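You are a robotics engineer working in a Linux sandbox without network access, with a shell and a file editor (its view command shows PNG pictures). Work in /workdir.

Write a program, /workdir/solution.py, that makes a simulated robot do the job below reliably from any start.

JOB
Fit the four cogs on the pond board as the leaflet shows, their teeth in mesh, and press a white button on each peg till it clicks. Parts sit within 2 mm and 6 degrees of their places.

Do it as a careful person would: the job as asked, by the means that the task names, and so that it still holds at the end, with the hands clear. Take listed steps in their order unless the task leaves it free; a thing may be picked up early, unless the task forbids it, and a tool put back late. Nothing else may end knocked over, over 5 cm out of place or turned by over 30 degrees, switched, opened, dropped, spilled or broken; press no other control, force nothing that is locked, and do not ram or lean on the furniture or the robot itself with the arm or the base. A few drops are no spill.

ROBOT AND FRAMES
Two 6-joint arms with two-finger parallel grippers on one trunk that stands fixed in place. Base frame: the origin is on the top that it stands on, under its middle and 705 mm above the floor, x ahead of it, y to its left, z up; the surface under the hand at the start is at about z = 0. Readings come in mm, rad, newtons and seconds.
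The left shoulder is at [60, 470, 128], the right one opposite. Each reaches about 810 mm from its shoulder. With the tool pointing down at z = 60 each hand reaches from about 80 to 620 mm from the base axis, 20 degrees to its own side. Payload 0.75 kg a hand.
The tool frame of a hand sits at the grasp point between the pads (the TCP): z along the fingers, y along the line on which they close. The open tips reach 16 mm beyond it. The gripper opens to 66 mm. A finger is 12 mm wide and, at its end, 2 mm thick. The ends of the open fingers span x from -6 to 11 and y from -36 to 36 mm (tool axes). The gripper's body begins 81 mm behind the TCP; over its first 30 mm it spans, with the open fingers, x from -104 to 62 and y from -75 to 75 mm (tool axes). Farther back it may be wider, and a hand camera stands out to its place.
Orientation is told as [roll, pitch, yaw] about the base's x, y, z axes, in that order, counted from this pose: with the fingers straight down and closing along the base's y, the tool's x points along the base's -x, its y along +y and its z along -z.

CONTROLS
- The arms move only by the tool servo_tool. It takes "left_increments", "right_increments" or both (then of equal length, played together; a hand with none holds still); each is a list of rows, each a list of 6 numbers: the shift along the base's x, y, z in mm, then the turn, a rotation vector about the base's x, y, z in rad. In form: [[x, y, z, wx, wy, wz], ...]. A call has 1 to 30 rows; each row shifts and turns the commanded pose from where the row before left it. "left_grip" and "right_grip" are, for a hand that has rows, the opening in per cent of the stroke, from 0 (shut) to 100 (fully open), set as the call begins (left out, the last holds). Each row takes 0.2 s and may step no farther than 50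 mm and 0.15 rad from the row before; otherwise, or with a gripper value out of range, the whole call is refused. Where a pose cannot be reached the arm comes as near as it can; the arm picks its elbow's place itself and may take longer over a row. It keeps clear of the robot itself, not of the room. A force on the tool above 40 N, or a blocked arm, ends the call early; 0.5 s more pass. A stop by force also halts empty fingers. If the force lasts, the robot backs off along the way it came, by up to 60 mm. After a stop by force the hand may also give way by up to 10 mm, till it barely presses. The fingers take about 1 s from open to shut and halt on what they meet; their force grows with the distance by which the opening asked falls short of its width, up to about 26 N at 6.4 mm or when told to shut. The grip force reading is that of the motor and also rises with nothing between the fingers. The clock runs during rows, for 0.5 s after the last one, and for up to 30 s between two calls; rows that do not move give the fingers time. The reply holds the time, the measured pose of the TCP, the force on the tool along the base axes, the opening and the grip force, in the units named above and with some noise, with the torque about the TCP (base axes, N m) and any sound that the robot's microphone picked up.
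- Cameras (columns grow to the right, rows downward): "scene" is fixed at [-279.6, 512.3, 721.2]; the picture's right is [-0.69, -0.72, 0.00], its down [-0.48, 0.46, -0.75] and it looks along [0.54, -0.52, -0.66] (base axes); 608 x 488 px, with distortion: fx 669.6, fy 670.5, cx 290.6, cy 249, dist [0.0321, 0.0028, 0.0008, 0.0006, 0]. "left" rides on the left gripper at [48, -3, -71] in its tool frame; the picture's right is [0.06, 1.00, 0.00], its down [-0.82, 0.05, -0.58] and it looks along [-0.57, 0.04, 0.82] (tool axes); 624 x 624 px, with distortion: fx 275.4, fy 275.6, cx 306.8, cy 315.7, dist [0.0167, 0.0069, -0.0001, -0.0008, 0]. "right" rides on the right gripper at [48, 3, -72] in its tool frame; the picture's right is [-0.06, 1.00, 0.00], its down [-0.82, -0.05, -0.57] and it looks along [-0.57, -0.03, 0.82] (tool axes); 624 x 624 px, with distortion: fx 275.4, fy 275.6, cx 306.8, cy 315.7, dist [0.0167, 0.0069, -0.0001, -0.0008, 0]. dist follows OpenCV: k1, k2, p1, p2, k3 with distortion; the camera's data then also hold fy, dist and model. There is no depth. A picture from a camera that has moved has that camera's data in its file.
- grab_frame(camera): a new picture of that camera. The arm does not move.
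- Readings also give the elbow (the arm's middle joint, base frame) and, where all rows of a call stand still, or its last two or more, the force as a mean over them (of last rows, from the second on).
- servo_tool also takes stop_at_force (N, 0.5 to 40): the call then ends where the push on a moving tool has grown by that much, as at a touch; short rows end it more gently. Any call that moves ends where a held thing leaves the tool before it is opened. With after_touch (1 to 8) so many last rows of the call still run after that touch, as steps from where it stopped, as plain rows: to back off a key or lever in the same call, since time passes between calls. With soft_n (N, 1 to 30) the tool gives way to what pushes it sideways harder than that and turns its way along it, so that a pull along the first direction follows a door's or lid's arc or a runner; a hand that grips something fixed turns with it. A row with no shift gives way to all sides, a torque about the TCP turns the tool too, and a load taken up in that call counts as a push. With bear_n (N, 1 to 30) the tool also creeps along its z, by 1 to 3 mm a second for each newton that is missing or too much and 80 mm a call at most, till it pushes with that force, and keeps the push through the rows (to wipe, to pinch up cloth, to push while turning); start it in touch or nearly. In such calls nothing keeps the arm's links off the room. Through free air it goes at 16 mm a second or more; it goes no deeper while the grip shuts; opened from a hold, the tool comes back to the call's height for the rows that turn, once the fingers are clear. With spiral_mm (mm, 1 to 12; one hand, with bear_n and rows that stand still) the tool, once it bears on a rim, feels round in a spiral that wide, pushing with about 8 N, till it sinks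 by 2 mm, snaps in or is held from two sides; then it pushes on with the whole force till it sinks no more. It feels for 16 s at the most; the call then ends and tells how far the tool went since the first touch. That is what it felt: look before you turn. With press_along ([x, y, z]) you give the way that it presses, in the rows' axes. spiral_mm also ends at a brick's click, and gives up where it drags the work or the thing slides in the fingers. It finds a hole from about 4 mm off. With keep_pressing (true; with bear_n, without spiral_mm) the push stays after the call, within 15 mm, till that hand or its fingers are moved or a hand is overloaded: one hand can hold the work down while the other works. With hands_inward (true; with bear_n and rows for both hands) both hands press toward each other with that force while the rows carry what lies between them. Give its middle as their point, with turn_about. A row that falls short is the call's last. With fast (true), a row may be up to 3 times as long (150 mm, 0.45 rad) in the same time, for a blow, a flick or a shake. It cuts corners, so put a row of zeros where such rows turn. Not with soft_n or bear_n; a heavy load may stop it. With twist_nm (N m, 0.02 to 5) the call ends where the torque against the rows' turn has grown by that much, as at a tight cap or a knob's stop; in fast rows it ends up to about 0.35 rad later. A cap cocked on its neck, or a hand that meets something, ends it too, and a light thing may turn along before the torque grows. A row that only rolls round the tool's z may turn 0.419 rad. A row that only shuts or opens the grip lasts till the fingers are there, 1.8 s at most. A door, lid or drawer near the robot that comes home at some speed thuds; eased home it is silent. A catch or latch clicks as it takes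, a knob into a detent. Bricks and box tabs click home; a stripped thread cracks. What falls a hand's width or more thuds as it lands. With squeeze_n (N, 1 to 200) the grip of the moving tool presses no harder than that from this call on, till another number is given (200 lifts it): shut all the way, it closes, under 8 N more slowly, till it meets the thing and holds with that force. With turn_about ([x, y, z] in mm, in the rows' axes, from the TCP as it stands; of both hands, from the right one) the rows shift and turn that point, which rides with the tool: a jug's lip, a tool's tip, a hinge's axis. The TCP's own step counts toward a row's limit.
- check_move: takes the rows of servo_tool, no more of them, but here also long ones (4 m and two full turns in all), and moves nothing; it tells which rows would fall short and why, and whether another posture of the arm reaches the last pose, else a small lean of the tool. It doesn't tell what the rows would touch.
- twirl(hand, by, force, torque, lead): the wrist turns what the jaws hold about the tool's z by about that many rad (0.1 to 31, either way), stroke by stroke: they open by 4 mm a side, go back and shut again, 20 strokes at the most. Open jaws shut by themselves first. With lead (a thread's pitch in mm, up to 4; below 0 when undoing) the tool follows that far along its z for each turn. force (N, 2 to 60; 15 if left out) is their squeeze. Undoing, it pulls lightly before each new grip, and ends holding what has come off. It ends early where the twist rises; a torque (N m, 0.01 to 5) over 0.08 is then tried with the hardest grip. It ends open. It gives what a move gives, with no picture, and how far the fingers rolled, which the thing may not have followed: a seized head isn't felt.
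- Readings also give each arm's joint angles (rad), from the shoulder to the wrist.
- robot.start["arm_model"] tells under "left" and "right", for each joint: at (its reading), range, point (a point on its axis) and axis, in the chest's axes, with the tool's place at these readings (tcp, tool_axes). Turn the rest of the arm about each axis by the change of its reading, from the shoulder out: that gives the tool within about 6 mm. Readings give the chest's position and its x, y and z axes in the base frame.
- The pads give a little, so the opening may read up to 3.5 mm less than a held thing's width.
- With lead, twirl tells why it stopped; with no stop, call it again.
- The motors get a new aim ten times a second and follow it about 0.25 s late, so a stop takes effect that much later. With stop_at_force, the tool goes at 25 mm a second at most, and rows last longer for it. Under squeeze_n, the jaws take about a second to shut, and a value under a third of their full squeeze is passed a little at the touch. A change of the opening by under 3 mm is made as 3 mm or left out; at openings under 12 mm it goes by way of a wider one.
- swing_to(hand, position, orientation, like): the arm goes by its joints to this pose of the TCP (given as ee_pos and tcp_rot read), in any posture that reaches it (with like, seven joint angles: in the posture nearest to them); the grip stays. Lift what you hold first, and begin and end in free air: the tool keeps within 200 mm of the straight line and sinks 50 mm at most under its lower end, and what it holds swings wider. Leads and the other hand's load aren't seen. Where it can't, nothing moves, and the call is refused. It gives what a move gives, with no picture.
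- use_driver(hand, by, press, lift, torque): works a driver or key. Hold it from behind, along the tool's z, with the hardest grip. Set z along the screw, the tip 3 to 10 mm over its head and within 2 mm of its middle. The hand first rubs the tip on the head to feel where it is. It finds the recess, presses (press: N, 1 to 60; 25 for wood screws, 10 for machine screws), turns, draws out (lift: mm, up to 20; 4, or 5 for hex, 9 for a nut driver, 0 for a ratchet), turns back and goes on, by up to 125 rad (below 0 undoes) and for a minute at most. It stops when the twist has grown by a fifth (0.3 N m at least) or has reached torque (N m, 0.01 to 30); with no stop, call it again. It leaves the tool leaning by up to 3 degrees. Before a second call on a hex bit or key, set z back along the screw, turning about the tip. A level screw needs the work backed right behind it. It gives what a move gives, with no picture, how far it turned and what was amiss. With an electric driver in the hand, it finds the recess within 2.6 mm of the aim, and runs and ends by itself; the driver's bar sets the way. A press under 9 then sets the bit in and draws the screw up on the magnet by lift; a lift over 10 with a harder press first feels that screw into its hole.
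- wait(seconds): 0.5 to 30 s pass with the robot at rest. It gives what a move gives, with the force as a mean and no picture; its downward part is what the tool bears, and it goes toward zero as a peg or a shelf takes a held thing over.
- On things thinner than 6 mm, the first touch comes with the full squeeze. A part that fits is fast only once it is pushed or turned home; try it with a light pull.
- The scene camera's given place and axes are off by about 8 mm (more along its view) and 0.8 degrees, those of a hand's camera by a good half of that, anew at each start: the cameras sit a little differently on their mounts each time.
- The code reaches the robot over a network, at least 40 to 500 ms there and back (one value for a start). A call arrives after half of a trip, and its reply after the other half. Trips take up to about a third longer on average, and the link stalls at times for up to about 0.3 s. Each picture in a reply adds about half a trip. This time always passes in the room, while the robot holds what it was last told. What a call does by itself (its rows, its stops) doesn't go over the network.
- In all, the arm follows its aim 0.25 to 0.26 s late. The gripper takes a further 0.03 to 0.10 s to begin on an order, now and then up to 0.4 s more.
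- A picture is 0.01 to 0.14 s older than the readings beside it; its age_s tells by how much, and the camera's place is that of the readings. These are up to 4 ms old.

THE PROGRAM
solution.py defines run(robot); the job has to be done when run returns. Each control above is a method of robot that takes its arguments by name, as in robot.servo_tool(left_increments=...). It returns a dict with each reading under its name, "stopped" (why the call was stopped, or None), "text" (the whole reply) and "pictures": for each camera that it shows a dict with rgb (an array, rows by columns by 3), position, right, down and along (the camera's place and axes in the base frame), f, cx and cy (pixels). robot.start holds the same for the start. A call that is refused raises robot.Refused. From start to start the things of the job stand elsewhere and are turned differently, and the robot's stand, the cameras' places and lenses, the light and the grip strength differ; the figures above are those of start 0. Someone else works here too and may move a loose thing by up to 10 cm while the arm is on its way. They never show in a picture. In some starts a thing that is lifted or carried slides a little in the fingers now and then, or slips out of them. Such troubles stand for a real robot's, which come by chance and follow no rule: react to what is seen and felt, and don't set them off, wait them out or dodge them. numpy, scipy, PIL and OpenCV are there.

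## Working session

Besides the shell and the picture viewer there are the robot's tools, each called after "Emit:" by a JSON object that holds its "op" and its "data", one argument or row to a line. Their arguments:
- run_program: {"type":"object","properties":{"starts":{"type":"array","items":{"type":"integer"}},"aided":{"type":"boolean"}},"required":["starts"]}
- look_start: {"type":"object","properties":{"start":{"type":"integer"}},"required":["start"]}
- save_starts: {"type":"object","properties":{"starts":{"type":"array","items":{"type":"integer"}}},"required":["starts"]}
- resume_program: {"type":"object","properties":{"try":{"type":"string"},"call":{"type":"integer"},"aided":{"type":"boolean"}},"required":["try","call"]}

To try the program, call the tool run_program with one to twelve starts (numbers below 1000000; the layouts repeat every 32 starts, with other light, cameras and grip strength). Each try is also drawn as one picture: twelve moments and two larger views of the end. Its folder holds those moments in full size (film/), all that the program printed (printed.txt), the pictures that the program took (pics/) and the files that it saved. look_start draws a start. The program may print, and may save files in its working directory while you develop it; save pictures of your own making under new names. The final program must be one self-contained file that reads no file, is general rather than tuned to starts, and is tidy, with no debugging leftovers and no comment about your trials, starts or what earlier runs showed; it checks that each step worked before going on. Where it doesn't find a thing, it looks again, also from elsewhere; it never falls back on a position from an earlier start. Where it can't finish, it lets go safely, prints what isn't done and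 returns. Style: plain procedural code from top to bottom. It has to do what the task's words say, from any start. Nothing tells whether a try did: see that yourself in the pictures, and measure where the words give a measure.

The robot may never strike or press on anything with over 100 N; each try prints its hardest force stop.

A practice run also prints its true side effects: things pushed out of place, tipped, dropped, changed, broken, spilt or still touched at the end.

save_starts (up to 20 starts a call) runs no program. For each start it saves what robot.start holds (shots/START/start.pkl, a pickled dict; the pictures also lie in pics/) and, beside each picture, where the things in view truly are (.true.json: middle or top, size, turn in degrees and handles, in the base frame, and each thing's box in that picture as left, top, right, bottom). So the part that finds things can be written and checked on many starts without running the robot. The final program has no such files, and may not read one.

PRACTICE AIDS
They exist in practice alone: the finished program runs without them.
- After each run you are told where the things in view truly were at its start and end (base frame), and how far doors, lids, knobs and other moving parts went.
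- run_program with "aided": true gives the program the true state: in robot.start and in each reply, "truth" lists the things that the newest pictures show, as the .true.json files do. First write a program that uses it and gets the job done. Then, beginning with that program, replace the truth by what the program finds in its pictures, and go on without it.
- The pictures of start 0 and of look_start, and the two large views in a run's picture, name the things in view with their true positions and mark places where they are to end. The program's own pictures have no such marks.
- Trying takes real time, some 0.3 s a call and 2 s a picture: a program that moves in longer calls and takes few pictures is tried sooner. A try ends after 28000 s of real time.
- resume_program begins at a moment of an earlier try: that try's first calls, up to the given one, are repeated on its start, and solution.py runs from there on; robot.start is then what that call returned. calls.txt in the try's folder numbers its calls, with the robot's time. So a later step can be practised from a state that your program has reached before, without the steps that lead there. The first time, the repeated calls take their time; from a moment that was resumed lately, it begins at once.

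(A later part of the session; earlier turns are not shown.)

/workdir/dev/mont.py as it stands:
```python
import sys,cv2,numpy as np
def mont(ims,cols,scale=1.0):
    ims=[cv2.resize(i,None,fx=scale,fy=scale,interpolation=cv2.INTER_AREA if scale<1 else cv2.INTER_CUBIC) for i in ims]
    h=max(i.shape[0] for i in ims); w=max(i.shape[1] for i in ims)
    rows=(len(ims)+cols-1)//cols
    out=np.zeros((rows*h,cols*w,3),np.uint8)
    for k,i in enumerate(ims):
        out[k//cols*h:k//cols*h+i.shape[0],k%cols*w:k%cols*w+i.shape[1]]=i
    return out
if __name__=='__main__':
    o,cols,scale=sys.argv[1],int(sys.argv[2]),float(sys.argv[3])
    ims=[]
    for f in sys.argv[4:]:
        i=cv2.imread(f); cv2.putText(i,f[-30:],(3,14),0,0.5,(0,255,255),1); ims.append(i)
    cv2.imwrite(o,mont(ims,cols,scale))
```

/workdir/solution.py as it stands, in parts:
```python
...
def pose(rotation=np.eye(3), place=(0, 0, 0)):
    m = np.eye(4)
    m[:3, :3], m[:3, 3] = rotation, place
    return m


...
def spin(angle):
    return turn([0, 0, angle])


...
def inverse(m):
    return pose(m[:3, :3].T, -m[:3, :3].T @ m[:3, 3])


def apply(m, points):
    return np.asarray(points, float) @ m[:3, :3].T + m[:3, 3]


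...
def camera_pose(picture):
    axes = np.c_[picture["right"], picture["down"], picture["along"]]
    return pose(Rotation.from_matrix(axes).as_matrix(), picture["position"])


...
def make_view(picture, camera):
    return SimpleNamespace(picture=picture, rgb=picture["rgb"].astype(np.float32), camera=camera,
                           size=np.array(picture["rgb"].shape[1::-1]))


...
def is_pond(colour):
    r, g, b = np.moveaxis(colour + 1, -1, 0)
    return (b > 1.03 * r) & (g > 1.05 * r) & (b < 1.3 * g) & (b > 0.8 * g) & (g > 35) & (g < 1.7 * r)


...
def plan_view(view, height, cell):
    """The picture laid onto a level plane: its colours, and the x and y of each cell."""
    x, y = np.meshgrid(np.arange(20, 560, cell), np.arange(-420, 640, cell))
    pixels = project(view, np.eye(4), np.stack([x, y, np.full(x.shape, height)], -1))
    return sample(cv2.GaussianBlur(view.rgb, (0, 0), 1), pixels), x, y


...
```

```bash
cd /workdir && cat runs/007_start1/printed.txt | sed 's/  */ /g'
```

```text
[3] [0. 0. 0. 0. 0. 0.] [ 0.3 -0.8 0.6 -0.9 -2.5 0.4] [0.08 1.26 3.68 0.13 2.5 0.01]
[4] [0. 0. 0. 0. 0. 0.] [-0.2 0.9 -2.1 -0. 1.2 -0.2] [-0.2 1.26 3.32 0. 2.19 0.01]
[5] [0. 0. 0. 0. 0. 0.] [-0.4 -0.6 0.6 0.9 -1.8 -0.5] [-0.21 0.6 2.46 -0.04 1.82 0.02]
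[6] [0. 0. 0. 0. 0. 0.] [ 0.1 1.1 -2.1 0. 1.1 0.1] [-0.02 0.65 2.57 0.07 1.88 0.02]
[7] [10. 0. 0. 0. 0. 0.] [ 7.9 0.2 0.4 0.5 -1.4 2.8] [-0.32 0.44 2.07 -0.19 1.48 -0.03]
[8] [1. 0. 0. 0. 0. 0.] [ 1.8 -0.3 -0.6 -0. 0.8 -0.2] [-0.07 1.23 2.22 -0.06 1.1 0. ]
[9] [1. 0. 0. 0. 0. 0.] [ 0.2 0.6 -1.3 0. 0.7 0.2] [-0.41 0.67 1.84 -0.24 1.06 -0.01]
[10] [1. 0. 0. 0. 0. 0.] [ 2.2 1.2 -2. -1.9 2.1 -1.5] [-0.14 0.74 2.31 0.03 1.37 0.02]
[11] [1. 0. 0. 0. 0. 0.] [ 0.1 0.2 -0.7 -0. 0.5 -1.9] [-0.15 0.79 1.87 -0. 1.01 0.04]
[12] [1. 0. 0. 0. 0. 0.] [ 0.1 0.3 -0.8 0. 0.5 0.1] [-0.39 0.79 2.24 -0.12 1.3 -0.01]
[13] [1. 0. 0. 0. 0. 0.] [ 1.7 0.5 -0.6 0. 0. 1.7] [-0.61 0.68 2.15 -0.17 1.27 0.02]
[14] [1. 0. 0. 0. 0. 0.] [ 1.4 -0.9 1.2 -0.4 -1.6 0.5] [-0.04 0.87 2.28 0.08 1.31 0.07]
[15] [1. 0. 0. 0. 0. 0.] [ 0.2 0.7 -1.1 0. 0.4 0.2] [ 0.03 0.64 2.11 0.05 1.3 -0.03]
[16] [1. 0. 0. 0. 0. 0.] [-0. 0.5 -0.6 1.7 0.9 -6.4] [ 0.04 -0.84 -0.77 -0.05 -0.17 -0.01]
[17] [1. 0. 0. 0. 0. 0.] [ 0.3 0.2 -0.3 0. 0.1 0.3] [-0.17 -0. 1.09 -0.1 0.88 0.02]
[18] [-1. -0. -0. -0. -0. -0.] [ 0.3 0.2 -0. 0. -0.2 0.3] [-0.47 -1.26 -1.49 -0.26 -0.45 0.01]
[19] [-1. -0. -0. -0. -0. -0.] [ 0.2 -0. 0.8 -0.5 0.2 -0.7] [-0.25 -1.19 -1.56 -0.17 -0.56 0.01]
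[20] [-1. -0. -0. -0. -0. -0.] [ 0.2 -0.1 0.5 0. -0.4 0.2] [ 0.06 0.11 0.61 -0.02 0.46 0. ]
[21] [-1. -0. -0. -0. -0. -0.] [0. 0. 0. 0. 0. 0.] [0.15 0.01 0.54 0.01 0.45 0.01]
[22] [-1. -0. -0. -0. -0. -0.] [-0.2 0.2 -0. -0. -0.2 -2.2] [-0.23 -0.42 -0.2 -0.15 0.09 -0.01]
[23] [-1. -0. -0. -0. -0. -0.] [ 0. 0.1 0.2 -0. -0.3 0. ] [ 0.51 -0.26 -0.09 0.1 0.1 -0.05]
[24] [-1. -0. -0. -0. -0. -0.] [-2. 1.2 -1.3 1.8 1.1 1.6] [-0.13 -0.16 0.11 -0.12 0.21 -0.05]
[25] [-1. -0. -0. -0. -0. -0.] [-0.1 -0.3 0.8 -0. -0.5 -0.1] [ 0.32 -0.67 -0.33 0.07 0.1 -0.04]
[26] [-1. -0. -0. -0. -0. -0.] [-1.2 -0.1 0.5 -0. -0.4 -1.2] [ 0.33 -0.4 -0.26 0.09 0.05 -0. ]
[27] [-1. -0. -0. -0. -0. -0.] [-0.2 0.1 -0.5 0. 0.4 0.8] [ 0.09 -0.36 -0.48 -0. -0.14 -0. ]
[28] [-1. -0. -0. -0. -0. -0.] [-1.6 -0.4 1.7 0. -1.3 0.4] [-0.05 0.62 1.94 -0.05 1.19 0. ]
[29] [-1. -0. -0. -0. -0. -0.] [-0.2 0.1 -0.5 -0. 0.4 -0.2] [-0.23 0.53 1.5 -0.16 0.87 -0.02]
[30] [-1. -0. -0. -0. -0. -0.] [-2. 0.2 -0.4 0.5 -0.7 -0.1] [-0.02 -0.09 0.04 -0.04 0.04 0.02]
[31] [-1. -0. -0. -0. -0. -0.] [-1. -0.4 0.3 -4.4 -2.2 4.8] [-0.25 -0.95 -1.82 -0.12 -0.94 -0.03]
[32] [-1. -0. -0. -0. -0. -0.] [ 0.4 -0.3 0.5 1.4 -0.6 0.1] [ 0.04 0.25 0.87 -0.04 0.49 0.02]
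[33] [ 0. 48. 0. 0. 0. 0.] [-0.9 31.9 -0.8 0.6 2.1 -1.2] [ 0.15 -0.86 0.19 0.13 0.49 -0. ]
[34] [0. 1. 0. 0. 0. 0.] [ 0.2 1.1 -0. -0.9 0.7 0.4] [-0.03 -0.89 -0.41 0.03 0.16 0.01]
[35] [0. 1. 0. 0. 0. 0.] [-1. 0.1 1.5 1.7 -0.7 -1.4] [-0.15 -0.88 -0.22 -0.04 0.36 -0.03]
[36] [0. 1. 0. 0. 0. 0.] [ 0.5 1.1 -0.5 -0.9 1.1 0.6] [ 0.04 -1.33 -0.97 0.04 0.01 -0.01]
[37] [0. 1. 0. 0. 0. 0.] [ 0.2 4.4 1.3 -0.6 -0.3 0.3] [ 0.05 -0.26 1.51 0.06 1.27 0.02]
[38] [0. 1. 0. 0. 0. 0.] [-0.3 1.3 1.7 -0.1 -0.7 -0.4] [-0.06 -0.69 0.5 0. 0.75 0.05]
[39] [0. 1. 0. 0. 0. 0.] [-0.3 0. 0.7 -0. -0.7 -0.3] [ 0.03 -0.17 0.91 0.04 0.83 0.02]
[40] [0. 1. 0. 0. 0. 0.] [ 0.4 1.8 -1. -0.9 0.9 0.5] [ 0.61 -0.72 0.3 0.27 0.71 0.02]
[41] [0. 1. 0. 0. 0. 0.] [-0.4 1.5 0.2 -0. -1.7 -0.4] [ 0.02 -0.49 0.29 0.06 0.62 0.03]
[42] [0. 1. 0. 0. 0. 0.] [ 0. 0.3 0.6 -0. -0.8 0. ] [-0.22 -0.65 0.45 -0.11 0.83 -0.01]
[43] [0. 1. 0. 0. 0. 0.] [ 0.3 1.2 -1.1 0. -0.2 0.3] [-0.15 -1.31 -0.4 -0.05 0.46 -0.01]
[44] [ -0. -39. -0. -0. -0. -0.] [-0.4 0.1 0.2 -0. -0.3 -0.4] [-0.11 0.48 -1.49 0.02 -1.49 0.07]
[45] [-0. -1. -0. -0. -0. -0.] [ 0.2 -1.3 0.9 -0.5 1.3 0.2] [-0.43 1.71 1.24 -0.09 0. -0. ]
[46] [-0. -1. -0. -0. -0. -0.] [-0.2 -1. 0.3 -0. 0.7 -0.2] [ 0.05 2.01 0.94 0.05 -0.37 -0.02]
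[47] [-0. -1. -0. -0. -0. -0.] [-0. 0.7 -1.7 1.5 -3.9 -0.2] [-0.1 -0.39 -3.21 -0.12 -2.29 -0.02]
[48] [-0. -1. -0. -0. -0. -0.] [-0.1 -0.4 0.4 -0. 0.1 -0.1] [ 0.42 -0.01 -2.72 0.13 -2.08 -0. ]
[49] [-0. -1. -0. -0. -0. -0.] [-0.5 -1.8 2.3 0.9 -2.3 -0.6] [-0.42 0.5 -1.57 -0.2 -1.55 -0.01]
[50] [-0. -1. -0. -0. -0. -0.] [ 1.1 -0.5 -0.3 -1.7 -0.2 1.5] [ 0.14 1.65 0.98 0.02 -0.16 0.02]
[51] [-0. -1. -0. -0. -0. -0.] [-0.1 0.2 -1.6 -0. 1.5 -0.1] [-0.41 0.93 -1.1 -0.21 -1.48 0.01]
[52] [-0. -1. -0. -0. -0. -0.] [-0.4 -1. -0.3 0.8 4. -0.6] [ 0.05 1.78 1.21 0.03 -0.04 0. ]
[53] [-0. -1. -0. -0. -0. -0.] [ 0.1 -0.1 -1.6 0. 1.6 0.1] [ 0.25 1.87 0.93 0.1 -0.31 0.04]
[54] [-0. -1. -0. -0. -0. -0.] [ 0.1 -0.9 -0.2 0. 1.1 0.1] [ 0.38 2. 1.22 0.12 -0.14 0.01]
[55] [-0. -1. -0. -0. -0. -0.] [ 0.7 -1.2 -0.2 -1.8 2.8 1.1] [-0.01 2.14 1.48 -0.09 -0.02 -0.06]
[56] [-0. -1. -0. -0. -0. -0.] [-0.8 -0.1 -1.7 2.7 0.9 -1.4] [-0.02 1.24 0.17 -0.01 -0.33 -0.02]
[57] [-0. -1. -0. -0. -0. -0.] [-0.2 -0.1 -1. 0. -1.2 -0.2] [ 0.04 2.44 1.79 -0.04 0.18 -0.03]
[58] [-0. -1. -0. -0. -0. -0.] [-0.2 -1.1 0. 0.9 -0.7 -0.4] [-0.01 1.5 0.38 -0.08 -0.53 0.04]
[59] [ 0. 0. 23. 0. 0. 0.] [ 0. -1.2 14. -1.7 1.1 0.1] [ 0.01 -0. -2.58 0.04 -2.23 0.02]
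[60] [0. 0. 1. 0. 0. 0.] [ 0.4 -2. 5.1 0. -3.1 0.5] [-0.16 -0.7 -3.85 -0.06 -2.72 0.01]
[61] [0. 0. 1. 0. 0. 0.] [ 0.2 -0.3 -0.1 0. 0.5 0.2] [ 0.12 -0.16 -2.34 0.08 -1.86 0.01]
[62] [0. 0. 1. 0. 0. 0.] [ 0.2 -1.4 7. 0.4 -2. 0. ] [ 0.05 -0.37 -3.97 0.02 -2.89 -0.02]
[63] [0. 0. 1. 0. 0. 0.] [ 0. 0.4 0.8 -0. -1.1 0. ] [-0.43 -0.82 -4.13 -0.18 -2.78 -0.02]
[64] [0. 0. 1. 0. 0. 0.] [-0.3 -0.3 3.2 -0. -2.9 -0.2] [ 0.13 -0.69 -4.09 0.06 -2.88 0.01]
[65] [0. 0. 1. 0. 0. 0.] [-0. -1.5 2.9 -0. -1.4 0. ] [ 0.13 -0.54 -3.66 0.02 -2.53 0.02]
[66] [0. 0. 1. 0. 0. 0.] [ 0.1 -0.6 0.6 0. -0.1 0.1] [ 0.11 -0.49 -3.55 -0.01 -2.51 -0.01]
[67] [0. 0. 1. 0. 0. 0.] [ 0.6 -1.2 4.3 -1.4 1.8 0.8] [ 0.47 0.73 -0.49 0.25 -0.95 0.01]
[68] [0. 0. 1. 0. 0. 0.] [-0.7 0.4 -1.6 1.3 3. -1.1] [-0.33 0.86 -0.47 -0.11 -0.97 0.02]
[69] [0. 0. 1. 0. 0. 0.] [ 0.4 -0.8 -0.4 -1.8 0.3 0.8] [-0.07 0.73 -0.68 0.03 -1.05 0.02]
[70] [ -0. -0. -14. -0. -0. -0.] [-1.1 -0.7 -2.3 2.6 2.1 -2.7] [0.38 2.65 2.46 0.17 0.67 0.03]
[71] [-0. -0. -1. -0. -0. -0.] [ 0.7 -0.4 -1.4 -1.8 0.9 0.2] [ 0.07 1.65 1.5 -0.01 0.37 0.03]
[72] [-0. -0. -1. -0. -0. -0.] [-0.8 -0.4 -8.7 1.5 -0.3 -1. ] [-0.04 2.42 2.65 -0.02 0.82 -0.01]
[73] [-0. -0. -1. -0. -0. -0.] [ 0.1 0.7 -2.9 0. 2.2 0.1] [ 0.05 2.16 2.65 0.01 0.92 -0.02]
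[74] [-0. -0. -1. -0. -0. -0.] [-0.9 -0.6 -1.5 0.4 1.2 -1. ] [0.15 1.75 2.11 0.05 0.7 0.05]
[75] [-0. -0. -1. -0. -0. -0.] [-0.3 0.7 -7.7 -1.8 6.1 0.1] [-0.47 0.88 0.74 -0.17 0.26 -0.03]
[76] [-0. -0. -1. -0. -0. -0.] [ 0.3 -1.3 1.5 0.1 -2.4 0.4] [-0.3 0.54 -0.24 -0.09 -0.34 -0.02]
[77] [-0. -0. -1. -0. -0. -0.] [ 0.2 0.4 -1.7 0. 1.3 0.2] [-0.06 1.08 0.58 0.05 -0.01 -0.03]
[78] [-0. -0. -1. -0. -0. -0.] [ 0.3 -2.3 2.3 2.9 -5.3 -0.1] [ 0.41 0.5 -0.82 0.18 -0.76 0.03]
[79] [-0. -0. -1. -0. -0. -0.] [-0.1 -0.5 0.1 -1.8 -0.6 0.3] [ 0.06 0.74 -0.25 0.09 -0.42 0.04]
[80] [-0. -0. -1. -0. -0. -0.] [ 0.2 0.5 -1.5 0. 1. 0.2] [-0.17 0.57 -0.12 -0.02 -0.28 -0. ]
[81] [-0. -0. -1. -0. -0. -0.] [ 0.4 0.4 -1. 0.5 -0.2 0.3] [-0.16 0.93 0.48 -0.03 -0.02 -0.01]
[82] [-0. -0. -1. -0. -0. -0.] [ 0.7 -0.2 -1.1 -1.7 0.3 1.1] [-0.19 1.39 2.22 -0.04 1.01 0.02]
[83] [-0. -0. -1. -0. -0. -0.] [-0.7 -1.6 2. 0.9 -2.1 -0.8] [-0.14 1.79 1.45 0. 0.18 0.03]
[84] [-0. -0. -1. -0. -0. -0.] [ 0.2 -0.3 -0.1 -1.8 -0.5 0.6] [ 0.09 0.51 -0.69 0.09 -0.67 -0.01]
[85] [ 0. 0. 0. 0. 15. 0.] [-0.1 0.5 -2.3 0.5 9.9 3.6] [-0.09 0.69 0.65 -0.08 0.04 0.02]
[86] [0. 0. 0. 0. 1. 0.] [ 0.1 0.2 -1. 0. 0.8 0.1] [-0.21 0.61 -0.28 -0.08 -0.56 0.04]
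[87] [0. 0. 0. 0. 1. 0.] [-0. -0.4 0.4 -0.1 0. -2. ] [-0.15 -0.58 -2.51 -0.12 -1.63 0.05]
[88] [0. 0. 0. 0. 1. 0.] [-0.1 -0.3 0.5 -0. -0.2 -0.1] [ 0.08 -0.09 -1.64 -0.01 -1.29 0.01]
[89] [0. 0. 0. 0. 1. 0.] [-0.1 -0.3 0.5 -0. -0.2 -0.1] [ 0.17 0.08 -1.34 0.03 -1.16 0.02]
[90] [0. 0. 0. 0. 1. 0.] [ 0.2 -0.3 -0.1 0. 0.5 0.2] [-0.66 0.09 -1.32 -0.3 -1.14 0. ]
[91] [0. 0. 0. 0. 1. 0.] [-0.4 -0.6 0.4 -0. 0.2 -0.4] [ 0.2 0.6 -0.39 0.04 -0.74 0. ]
[92] [0. 0. 0. 0. 1. 0.] [ 0.2 -0.3 -0.1 0. 0.5 0.2] [ 0.12 0.34 -0.69 0.04 -0.86 0.02]
[93] [0. 0. 0. 0. 1. 0.] [ 0.4 0.3 -1.2 -0.6 8.5 0.3] [0.15 1.26 1.48 0.03 0.45 0.04]
[94] [0. 0. 0. 0. 1. 0.] [-0.3 -1.3 0.7 0.9 -1.2 -0.4] [0.4 1.16 1.39 0.16 0.42 0.02]
[95] [0. 0. 0. 0. 1. 0.] [-0.2 0.1 -0.5 -0. 0.4 -0.2] [ 0.13 -0.3 -1.46 0.04 -1.01 0.03]
[96] [-0. -0. -0. -0. -6. -0.] [ 0.1 0.1 -1.2 0. 1.1 0.1] [-0.14 1.22 0.89 -0.07 0.01 0.05]
[97] [-0. -0. -0. -0. -1. -0.] [-0.1 0.3 -1.5 -0. 1.2 -0.1] [-0.21 1.17 1.28 -0.12 0.35 0.02]
[98] [-0. -0. -0. -0. -1. -0.] [ 0.6 -1.4 2.1 -2.2 -7.5 -0.8] [-0.16 -0.66 -1.83 -0.01 -1.03 0. ]
[99] [-0. -0. -0. -0. -1. -0.] [ 0.2 -0.2 0.3 0. -0.1 0.2] [-0.53 -0.3 -1.6 -0.17 -1.01 -0.02]
[100] [-0. -0. -0. -0. -1. -0.] [-0. -0.1 -0.2 0. 0.3 -0. ] [-0.45 0.09 -1.37 -0.14 -1.05 -0.02]
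[101] [-0. -0. -0. -0. -1. -0.] [-0.4 -1.4 1.9 1. -2.3 0.5] [-0.33 -0.26 -1.3 -0.12 -0.82 -0.03]
[102] [-0. -0. -0. -0. -1. -0.] [ 0. 0. -0. 0. 0. -0.] [-0.32 0.02 -1.06 -0.08 -0.77 -0.03]
[103] [-0. -0. -0. -0. -1. -0.] [ 0.3 0. -0.7 0. 0.7 0.3] [-0.29 0.64 -0.02 -0.08 -0.3 0.03]
[104] [-0. -0. -0. -0. -1. -0.] [ 0.7 -0.8 0.9 -1.8 -1.1 0.1] [-0.07 0.5 -0.06 -0.02 -0.26 -0.02]
[105] [-0. -0. -0. -0. -1. -0.] [ 0. 0.7 -1.8 0. 1.1 -0. ] [-0.31 0.87 1.35 -0.07 0.71 -0. ]
[106] [-0. -0. -0. -0. -1. -0.] [-0.4 -0.6 0.3 0.9 -1.5 -0.5] [-0.24 1.01 0.92 -0.09 0.25 0.01]
[107] [-0. -0. -0. -0. -1. -0.] [ 0.1 0.2 -1. 0. 0.8 0.1] [ 0.24 1.17 1.22 0.08 0.45 -0.02]
[108] [-0. -0. -0. -0. -1. -0.] [-0.5 -0.1 -0.7 5.6 -5.3 0.5] [-0.18 -0.48 -1.82 -0.05 -1.08 0.02]
[109] [-0. -0. -0. -0. -1. -0.] [ 0.1 0.1 0.9 -0.8 -3.6 2.3] [-0.06 -0.05 -0.91 0.01 -0.65 0.03]
[110] [-0. -0. -0. -0. -1. -0.] [0. 0. 0. 0. 0. 0.] [-0.21 -0.32 -1.25 -0.05 -0.76 0.01]
```

```bash
cd /workdir && cat > dev/k3.py <<'E'
import sys,pickle; sys.path[:0]=['.','dev']
from solution import *
from mont import mont
log,kp=pickle.load(open('runs/006_start1/log.pkl','rb'))
ims=[]
def crop(im,c,h=45,z=4.2):
    return cv2.resize((255*(im[c[1]-h:c[1]+h,c[0]-h:c[0]+h,::-1]/255.)**.6).astype(np.uint8),None,fx=z,fy=z,interpolation=cv2.INTER_CUBIC)
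for i,c in ((30,(298,267)),(30,(157,252)),(31,(300,297)),(32,(300,297)),(33,(300,297)),(35,(300,297)),(36,(300,297)),(39,(300,297)),(41,(300,297)),(35,(455,245)),(35,(405,145)),(13,(292,285))):
    ims.append(crop(kp[i][3].picture['rgb'],c))
cv2.imwrite('view/a.png',mont(ims,4))
E
python3 dev/k3.py
```

```text
(no output)
```

View /workdir/view/a.png

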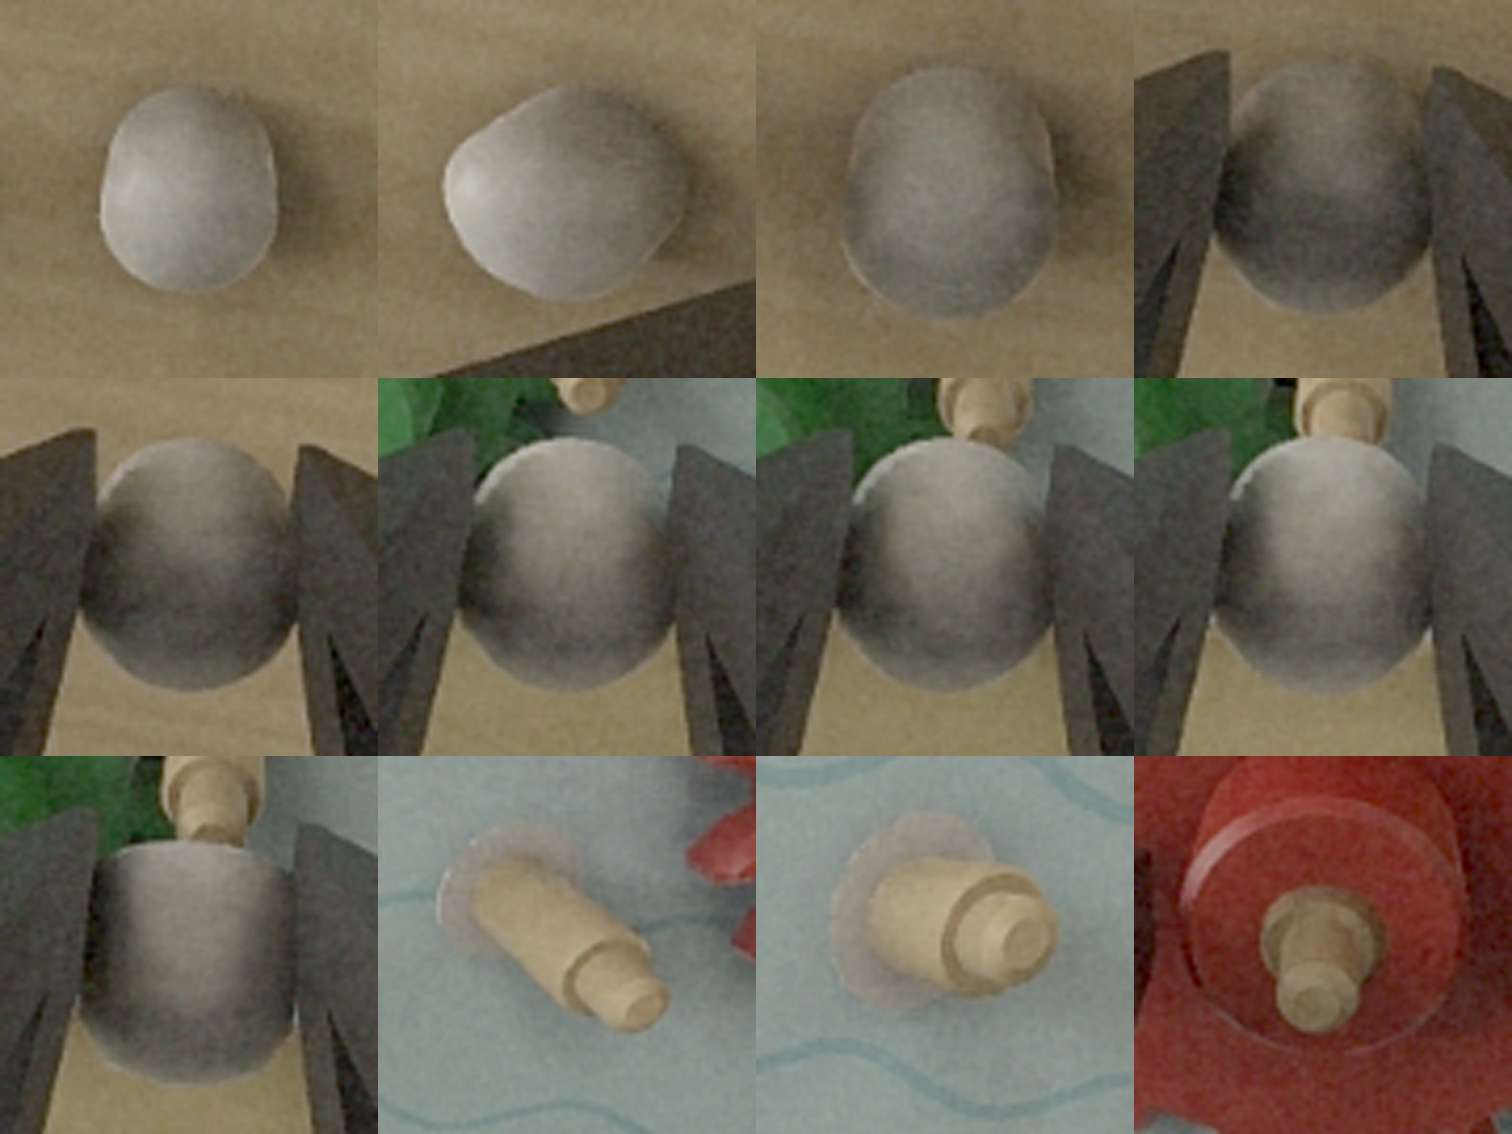

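```bash
cd /workdir && cat > dev/k4.py <<'E'
import sys,pickle,json; sys.path[:0]=['.','dev']
from solution import *
from mont import mont
ims=[]
for s in (16,19,21,22,23,29):
    st=pickle.load(open(f'shots/{s}/start.pkl','rb'))
    for c in('scene','left','right'):
        im=st['pictures'][c]['rgb']; mk=is_pond(im.astype(np.float32)); im=im[...,::-1].copy(); e=cv2.morphologyEx(mk.astype(np.uint8),cv2.MORPH_GRADIENT,np.ones((2,2)))>0; im[e]=(255,0,255); ims.append(im)
cv2.imwrite('view/a.png',mont(ims,6,.5))
E
python3 dev/k4.py
```

```text
(no output)
```

View /workdir/view/a.png

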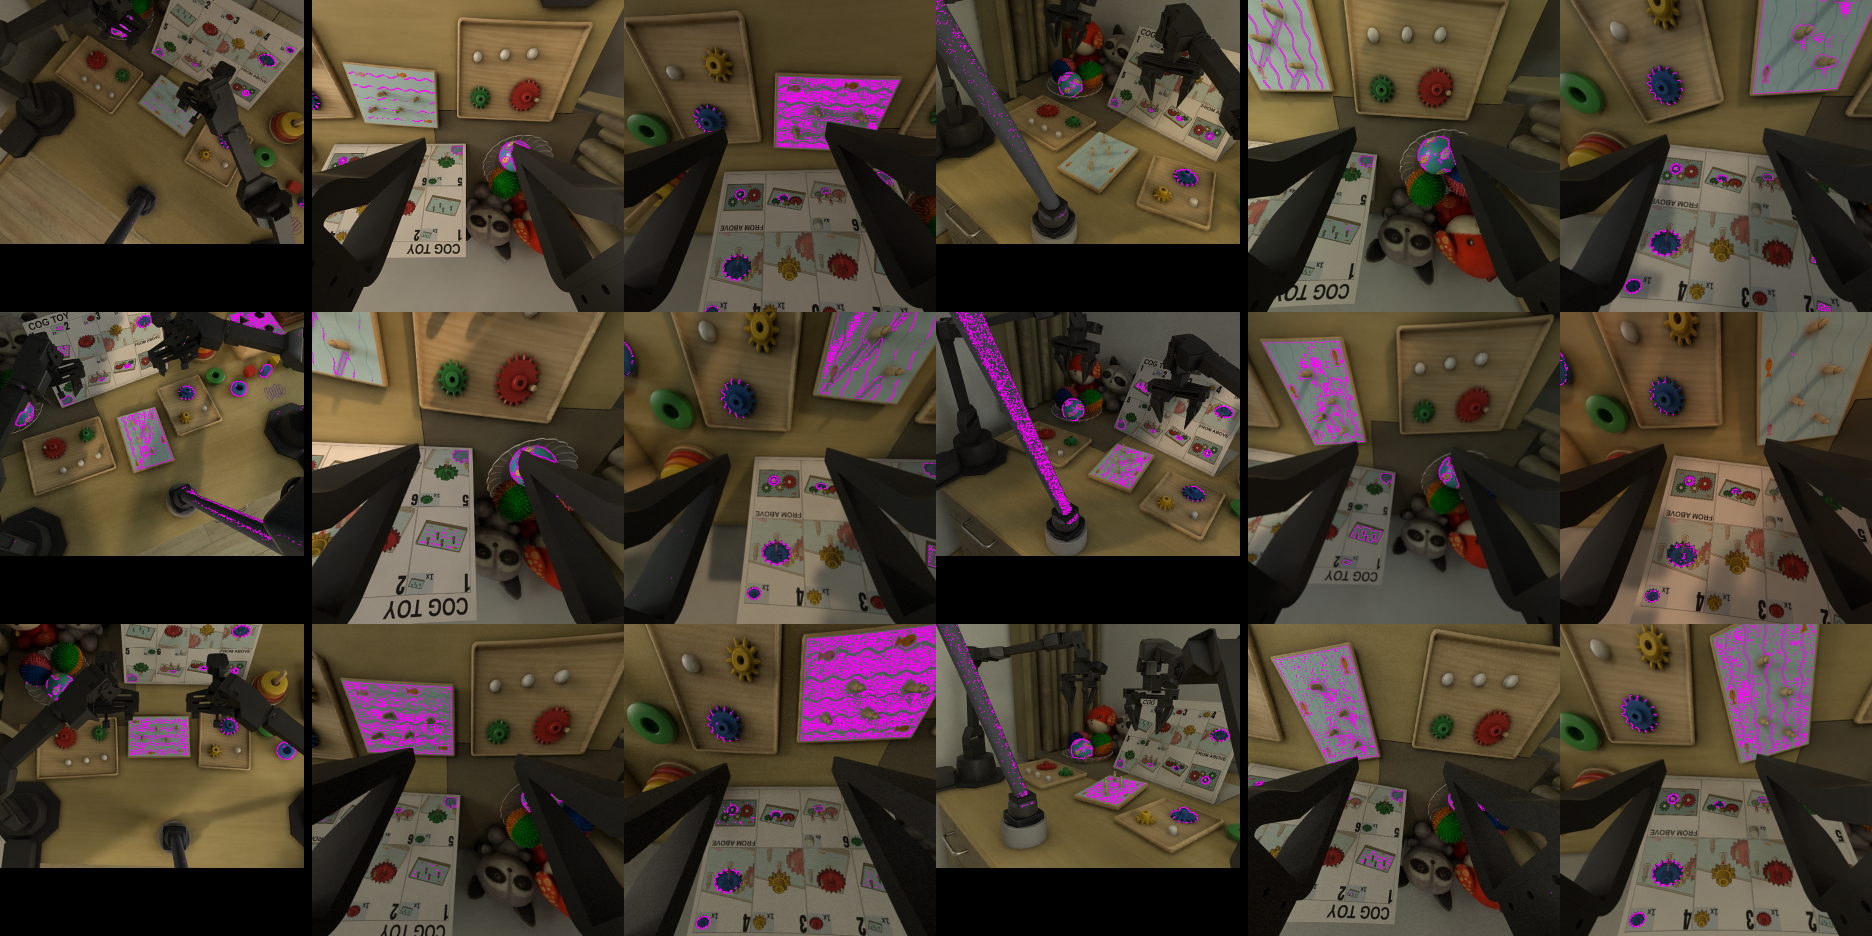

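```bash
cd /workdir && cat > dev/k5.py <<'E'
import sys,pickle,json; sys.path[:0]=['.','dev']
from solution import *
np.set_printoptions(precision=2,suppress=True,linewidth=200)
S={}
def ch(c): c=c+2; return np.log(np.stack([c[...,0]/c[...,1],c[...,2]/c[...,1]],-1))
for s in range(32):
    st=pickle.load(open(f'shots/{s}/start.pkl','rb'))
    T=json.load(open(f'shots/{s}/pics/000_scene.true.json'))['things']
    tb=[t for t in T if t['name']=='cog board'][0]
    for c in('scene','left','right'):
        pic=st['pictures'][c]; v=make_view(pic,camera_pose(pic))
        col,x,y=plan_view(v,10,4.); ok=(col.max(-1)>45)&(x>120)&(x<420)&(abs(y-60)<400)
        wood=np.median(ch(col[ok]),0)
        B=pose(spin(np.radians(tb['yaw'])),[*tb['centre'][:2],18]); u=apply(inverse(B),np.stack([x,y,x*0],-1))
        k=(abs(u[...,0])<85)&(abs(u[...,1])<55)&(col.max(-1)>45)
        if k.sum()<500: continue
        cc=ch(col[k]); cc=cc[cc[:,1]-cc[:,0]>np.percentile(cc[:,1]-cc[:,0],40)]
        pond=np.median(cc,0)
        S.setdefault('pond',[]).append(pond); S.setdefault('wood',[]).append(wood); S.setdefault('pond-wood',[]).append(pond-wood); S.setdefault('lum',[]).append(np.median(col[k],0)[:2])
        if c!='scene':
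          for t in json.load(open(f'shots/{s}/pics/000_{c}.true.json'))['things']:
            if t['name'].endswith(' cog') or t['name']=='peg button':
                b=[int(z) for z in t['box']] if 'box' in t else None
                if b is None: print(t); break
                if min(b[0],b[1])<3 or max(b[2],b[3])>620: continue
                w,h=b[2]-b[0],b[3]-b[1]; p=v.rgb[b[1]+h//3:b[3]-h//3,b[0]+w//3:b[2]-w//3].reshape(-1,3)
                S.setdefault(t['name'],[]).append(np.median(ch(p),0)-pond); S.setdefault(t['name']+' raw',[]).append(np.median(ch(p),0))
for k,v in S.items(): v=np.array(v); print(k,len(v),np.percentile(v,[0,5,50,95,100],axis=0).T.tolist().__repr__()[:0],np.percentile(v[:,0],[0,5,50,95,100]),np.percentile(v[:,1],[0,5,50,95,100]))
E
python3 dev/k5.py
```

```text
{'name': 'peg button', 'centre': [257.0, -217.0, 15.0], 'size': [18.0, 18.0, 18.0], 'yaw': -90.0, 'tilt': 0, 'foot_top_z': [6.0, 24.0]}
{'name': 'red cog', 'centre': [314.0, 366.0, 20.0], 'size': [79.0, 78.0, 28.0], 'yaw': 78.0, 'tilt': 0, 'foot_top_z': [6.0, 34.0]}
{'name': 'yellow cog', 'centre': [252.0, -139.0, 18.0], 'size': [47.0, 45.0, 24.0], 'yaw': 19.0, 'tilt': 0, 'foot_top_z': [6.0, 30.0]}
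{'name': 'red cog', 'centre': [317.0, 355.0, 20.0], 'size': [79.0, 78.0, 28.0], 'yaw': 73.0, 'tilt': 0, 'foot_top_z': [6.0, 34.0]}
{'name': 'yellow cog', 'centre': [251.0, -93.0, 18.0], 'size': [47.0, 45.0, 24.0], 'yaw': 20.0, 'tilt': 0, 'foot_top_z': [6.0, 30.0]}
{'name': 'red cog', 'centre': [311.0, 408.0, 20.0], 'size': [79.0, 78.0, 28.0], 'yaw': 80.0, 'tilt': 0, 'foot_top_z': [6.0, 34.0]}
{'name': 'yellow cog', 'centre': [263.0, -139.0, 18.0], 'size': [47.0, 45.0, 24.0], 'yaw': 19.0, 'tilt': 0, 'foot_top_z': [6.0, 30.0]}
{'name': 'red cog', 'centre': [329.0, 342.0, 20.0], 'size': [79.0, 78.0, 28.0], 'yaw': 76.0, 'tilt': 0, 'foot_top_z': [6.0, 34.0]}
{'name': 'yellow cog', 'centre': [251.0, -143.0, 18.0], 'size': [47.0, 45.0, 24.0], 'yaw': 20.0, 'tilt': 0, 'foot_top_z': [6.0, 30.0]}
{'name': 'red cog', 'centre': [327.0, 371.0, 20.0], 'size': [79.0, 78.0, 28.0], 'yaw': 78.0, 'tilt': 0, 'foot_top_z': [6.0, 34.0]}
{'name': 'yellow cog', 'centre': [242.0, -109.0, 18.0], 'size': [47.0, 45.0, 24.0], 'yaw': 23.0, 'tilt': 0, 'foot_top_z': [6.0, 30.0]}
{'name': 'red cog', 'centre': [325.0, 334.0, 20.0], 'size': [79.0, 78.0, 28.0], 'yaw': 78.0, 'tilt': 0, 'foot_top_z': [6.0, 34.0]}
{'name': 'yellow cog', 'centre': [258.0, -141.0, 18.0], 'size': [47.0, 45.0, 24.0], 'yaw': 24.0, 'tilt': 0, 'foot_top_z': [6.0, 30.0]}
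{'name': 'red cog', 'centre': [334.0, 382.0, 20.0], 'size': [79.0, 78.0, 28.0], 'yaw': 81.0, 'tilt': 0, 'foot_top_z': [6.0, 34.0]}
{'name': 'yellow cog', 'centre': [251.0, -143.0, 18.0], 'size': [47.0, 45.0, 24.0], 'yaw': 20.0, 'tilt': 0, 'foot_top_z': [6.0, 30.0]}
{'name': 'red cog', 'centre': [315.0, 322.0, 20.0], 'size': [79.0, 78.0, 28.0], 'yaw': 78.0, 'tilt': 0, 'foot_top_z': [6.0, 34.0]}
{'name': 'red cog', 'centre': [325.0, 370.0, 20.0], 'size': [79.0, 78.0, 28.0], 'yaw': 75.0, 'tilt': 0, 'foot_top_z': [6.0, 34.0]}
{'name': 'yellow cog', 'centre': [251.0, -143.0, 18.0], 'size': [47.0, 45.0, 24.0], 'yaw': 20.0, 'tilt': 0, 'foot_top_z': [6.0, 30.0]}
{'name': 'red cog', 'centre': [317.0, 401.0, 20.0], 'size': [79.0, 78.0, 28.0], 'yaw': 86.0, 'tilt': 0, 'foot_top_z': [6.0, 34.0]}
{'name': 'peg button', 'centre': [250.0, -205.0, 15.0], 'size': [18.0, 18.0, 18.0], 'yaw': -91.0, 'tilt': 0, 'foot_top_z': [6.0, 24.0]}
{'name': 'red cog', 'centre': [311.0, 373.0, 20.0], 'size': [79.0, 78.0, 28.0], 'yaw': 78.0, 'tilt': 0, 'foot_top_z': [6.0, 34.0]}
{'name': 'yellow cog', 'centre': [251.0, -143.0, 18.0], 'size': [47.0, 45.0, 24.0], 'yaw': 20.0, 'tilt': 0, 'foot_top_z': [6.0, 30.0]}
{'name': 'red cog', 'centre': [336.0, 384.0, 20.0], 'size': [79.0, 78.0, 28.0], 'yaw': 80.0, 'tilt': 0, 'foot_top_z': [6.0, 34.0]}
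{'name': 'red cog', 'centre': [302.0, 395.0, 20.0], 'size': [79.0, 78.0, 28.0], 'yaw': 79.0, 'tilt': 0, 'foot_top_z': [6.0, 34.0]}
{'name': 'yellow cog', 'centre': [251.0, -143.0, 18.0], 'size': [47.0, 45.0, 24.0], 'yaw': 20.0, 'tilt': 0, 'foot_top_z': [6.0, 30.0]}
{'name': 'red cog', 'centre': [326.0, 361.0, 20.0], 'size': [79.0, 78.0, 28.0], 'yaw': 82.0, 'tilt': 0, 'foot_top_z': [6.0, 34.0]}
{'name': 'yellow cog', 'centre': [251.0, -143.0, 18.0], 'size': [47.0, 45.0, 24.0], 'yaw': 20.0, 'tilt': 0, 'foot_top_z': [6.0, 30.0]}
{'name': 'red cog', 'centre': [316.0, 371.0, 20.0], 'size': [79.0, 78.0, 28.0], 'yaw': 84.0, 'tilt': 0, 'foot_top_z': [6.0, 34.0]}
{'name': 'peg button', 'centre': [265.0, -217.0, 15.0], 'size': [18.0, 18.0, 18.0], 'yaw': -87.0, 'tilt': 0, 'foot_top_z': [6.0, 24.0]}
{'name': 'red cog', 'centre': [329.0, 350.0, 20.0], 'size': [79.0, 78.0, 28.0], 'yaw': 80.0, 'tilt': 0, 'foot_top_z': [6.0, 34.0]}
{'name': 'peg button', 'centre': [262.0, -167.0, 15.0], 'size': [18.0, 18.0, 18.0], 'yaw': -86.0, 'tilt': 0, 'foot_top_z': [6.0, 24.0]}
{'name': 'red cog', 'centre': [318.0, 433.0, 20.0], 'size': [79.0, 78.0, 28.0], 'yaw': 79.0, 'tilt': 0, 'foot_top_z': [6.0, 34.0]}
{'name': 'red cog', 'centre': [330.0, 370.0, 20.0], 'size': [79.0, 78.0, 28.0], 'yaw': 77.0, 'tilt': 0, 'foot_top_z': [6.0, 34.0]}
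{'name': 'peg button', 'centre': [257.0, -217.0, 15.0], 'size': [18.0, 18.0, 18.0], 'yaw': -90.0, 'tilt': 0, 'foot_top_z': [6.0, 24.0]}
{'name': 'red cog', 'centre': [317.0, 370.0, 20.0], 'size': [79.0, 78.0, 28.0], 'yaw': 76.0, 'tilt': 0, 'foot_top_z': [6.0, 34.0]}
{'name': 'yellow cog', 'centre': [249.0, -133.0, 18.0], 'size': [47.0, 45.0, 24.0], 'yaw': 36.0, 'tilt': 0, 'foot_top_z': [6.0, 30.0]}
{'name': 'red cog', 'centre': [334.0, 363.0, 20.0], 'size': [79.0, 78.0, 28.0], 'yaw': 79.0, 'tilt': 0, 'foot_top_z': [6.0, 34.0]}
{'name': 'peg button', 'centre': [253.0, -214.0, 15.0], 'size': [18.0, 18.0, 18.0], 'yaw': -92.0, 'tilt': 0, 'foot_top_z': [6.0, 24.0]}
{'name': 'red cog', 'centre': [307.0, 363.0, 20.0], 'size': [79.0, 78.0, 28.0], 'yaw': 83.0, 'tilt': 0, 'foot_top_z': [6.0, 34.0]}
{'name': 'red cog', 'centre': [323.0, 317.0, 20.0], 'size': [79.0, 78.0, 28.0], 'yaw': 77.0, 'tilt': 0, 'foot_top_z': [6.0, 34.0]}
{'name': 'yellow cog', 'centre': [251.0, -143.0, 18.0], 'size': [47.0, 45.0, 24.0], 'yaw': 20.0, 'tilt': 0, 'foot_top_z': [6.0, 30.0]}
{'name': 'red cog', 'centre': [308.0, 382.0, 20.0], 'size': [79.0, 78.0, 28.0], 'yaw': 86.0, 'tilt': 0, 'foot_top_z': [6.0, 34.0]}
{'name': 'peg button', 'centre': [281.0, -210.0, 15.0], 'size': [18.0, 18.0, 18.0], 'yaw': -93.0, 'tilt': 0, 'foot_top_z': [6.0, 24.0]}
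{'name': 'red cog', 'centre': [314.0, 367.0, 20.0], 'size': [79.0, 78.0, 28.0], 'yaw': 84.0, 'tilt': 0, 'foot_top_z': [6.0, 34.0]}
{'name': 'yellow cog', 'centre': [268.0, -45.0, 18.0], 'size': [47.0, 45.0, 24.0], 'yaw': 20.0, 'tilt': 0, 'foot_top_z': [6.0, 30.0]}
{'name': 'red cog', 'centre': [309.0, 467.0, 20.0], 'size': [79.0, 78.0, 28.0], 'yaw': 78.0, 'tilt': 0, 'foot_top_z': [6.0, 34.0]}
{'name': 'yellow cog', 'centre': [258.0, -142.0, 18.0], 'size': [47.0, 45.0, 24.0], 'yaw': 21.0, 'tilt': 0, 'foot_top_z': [6.0, 30.0]}
{'name': 'red cog', 'centre': [321.0, 354.0, 20.0], 'size': [79.0, 78.0, 28.0], 'yaw': 80.0, 'tilt': 0, 'foot_top_z': [6.0, 34.0]}
{'name': 'peg button', 'centre': [257.0, -217.0, 15.0], 'size': [18.0, 18.0, 18.0], 'yaw': -90.0, 'tilt': 0, 'foot_top_z': [6.0, 24.0]}
{'name': 'red cog', 'centre': [327.0, 379.0, 20.0], 'size': [79.0, 78.0, 28.0], 'yaw': 77.0, 'tilt': 0, 'foot_top_z': [6.0, 34.0]}
{'name': 'red cog', 'centre': [319.0, 365.0, 20.0], 'size': [79.0, 78.0, 28.0], 'yaw': 80.0, 'tilt': 0, 'foot_top_z': [6.0, 34.0]}
{'name': 'yellow cog', 'centre': [258.0, -141.0, 18.0], 'size': [47.0, 45.0, 24.0], 'yaw': 23.0, 'tilt': 0, 'foot_top_z': [6.0, 30.0]}
{'name': 'red cog', 'centre': [322.0, 392.0, 20.0], 'size': [79.0, 78.0, 28.0], 'yaw': 73.0, 'tilt': 0, 'foot_top_z': [6.0, 34.0]}
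{'name': 'yellow cog', 'centre': [251.0, -138.0, 18.0], 'size': [47.0, 45.0, 24.0], 'yaw': 16.0, 'tilt': 0, 'foot_top_z': [6.0, 30.0]}
{'name': 'red cog', 'centre': [303.0, 389.0, 20.0], 'size': [79.0, 78.0, 28.0], 'yaw': 80.0, 'tilt': 0, 'foot_top_z': [6.0, 34.0]}
{'name': 'peg button', 'centre': [255.0, -209.0, 15.0], 'size': [18.0, 18.0, 18.0], 'yaw': -92.0, 'tilt': 0, 'foot_top_z': [6.0, 24.0]}
{'name': 'red cog', 'centre': [330.0, 358.0, 20.0], 'size': [79.0, 78.0, 28.0], 'yaw': 82.0, 'tilt': 0, 'foot_top_z': [6.0, 34.0]}
{'name': 'yellow cog', 'centre': [269.0, -142.0, 18.0], 'size': [47.0, 45.0, 24.0], 'yaw': 19.0, 'tilt': 0, 'foot_top_z': [6.0, 30.0]}
{'name': 'red cog', 'centre': [307.0, 395.0, 20.0], 'size': [79.0, 78.0, 28.0], 'yaw': 80.0, 'tilt': 0, 'foot_top_z': [6.0, 34.0]}
pond 91  [-0.3  -0.21 -0.15 -0.09 -0.  ] [-0.16 -0.1  -0.05  0.03  0.05]
wood 91  [-0.01  0.07  0.14  0.2   0.27] [-0.55 -0.48 -0.41 -0.3  -0.27]
pond-wood 91  [-0.32 -0.31 -0.29 -0.27 -0.26] [0.28 0.31 0.36 0.41 0.44]
lum 91  [ 73.06  80.63 101.79 123.89 147.03] [ 84.38  92.67 116.86 144.8  160.81]
red cog 26  [1.2  1.31 1.48 1.57 1.64] [-0.32 -0.3  -0.24 -0.18 -0.12]
red cog raw 26  [1.   1.17 1.3  1.45 1.49] [-0.38 -0.37 -0.28 -0.17 -0.11]
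green cog 9  [-0.74 -0.73 -0.66 -0.6  -0.58] [-0.84 -0.83 -0.8  -0.75 -0.75]
green cog raw 9  [-0.92 -0.91 -0.82 -0.71 -0.66] [-0.92 -0.9  -0.82 -0.77 -0.77]
peg button 27  [0.16 0.16 0.17 0.18 0.18] [-0.06 -0.06 -0.06 -0.04 -0.04]
peg button raw 27  [-0.03 -0.03  0.01  0.08  0.09] [-0.15 -0.15 -0.08 -0.04 -0.04]
```

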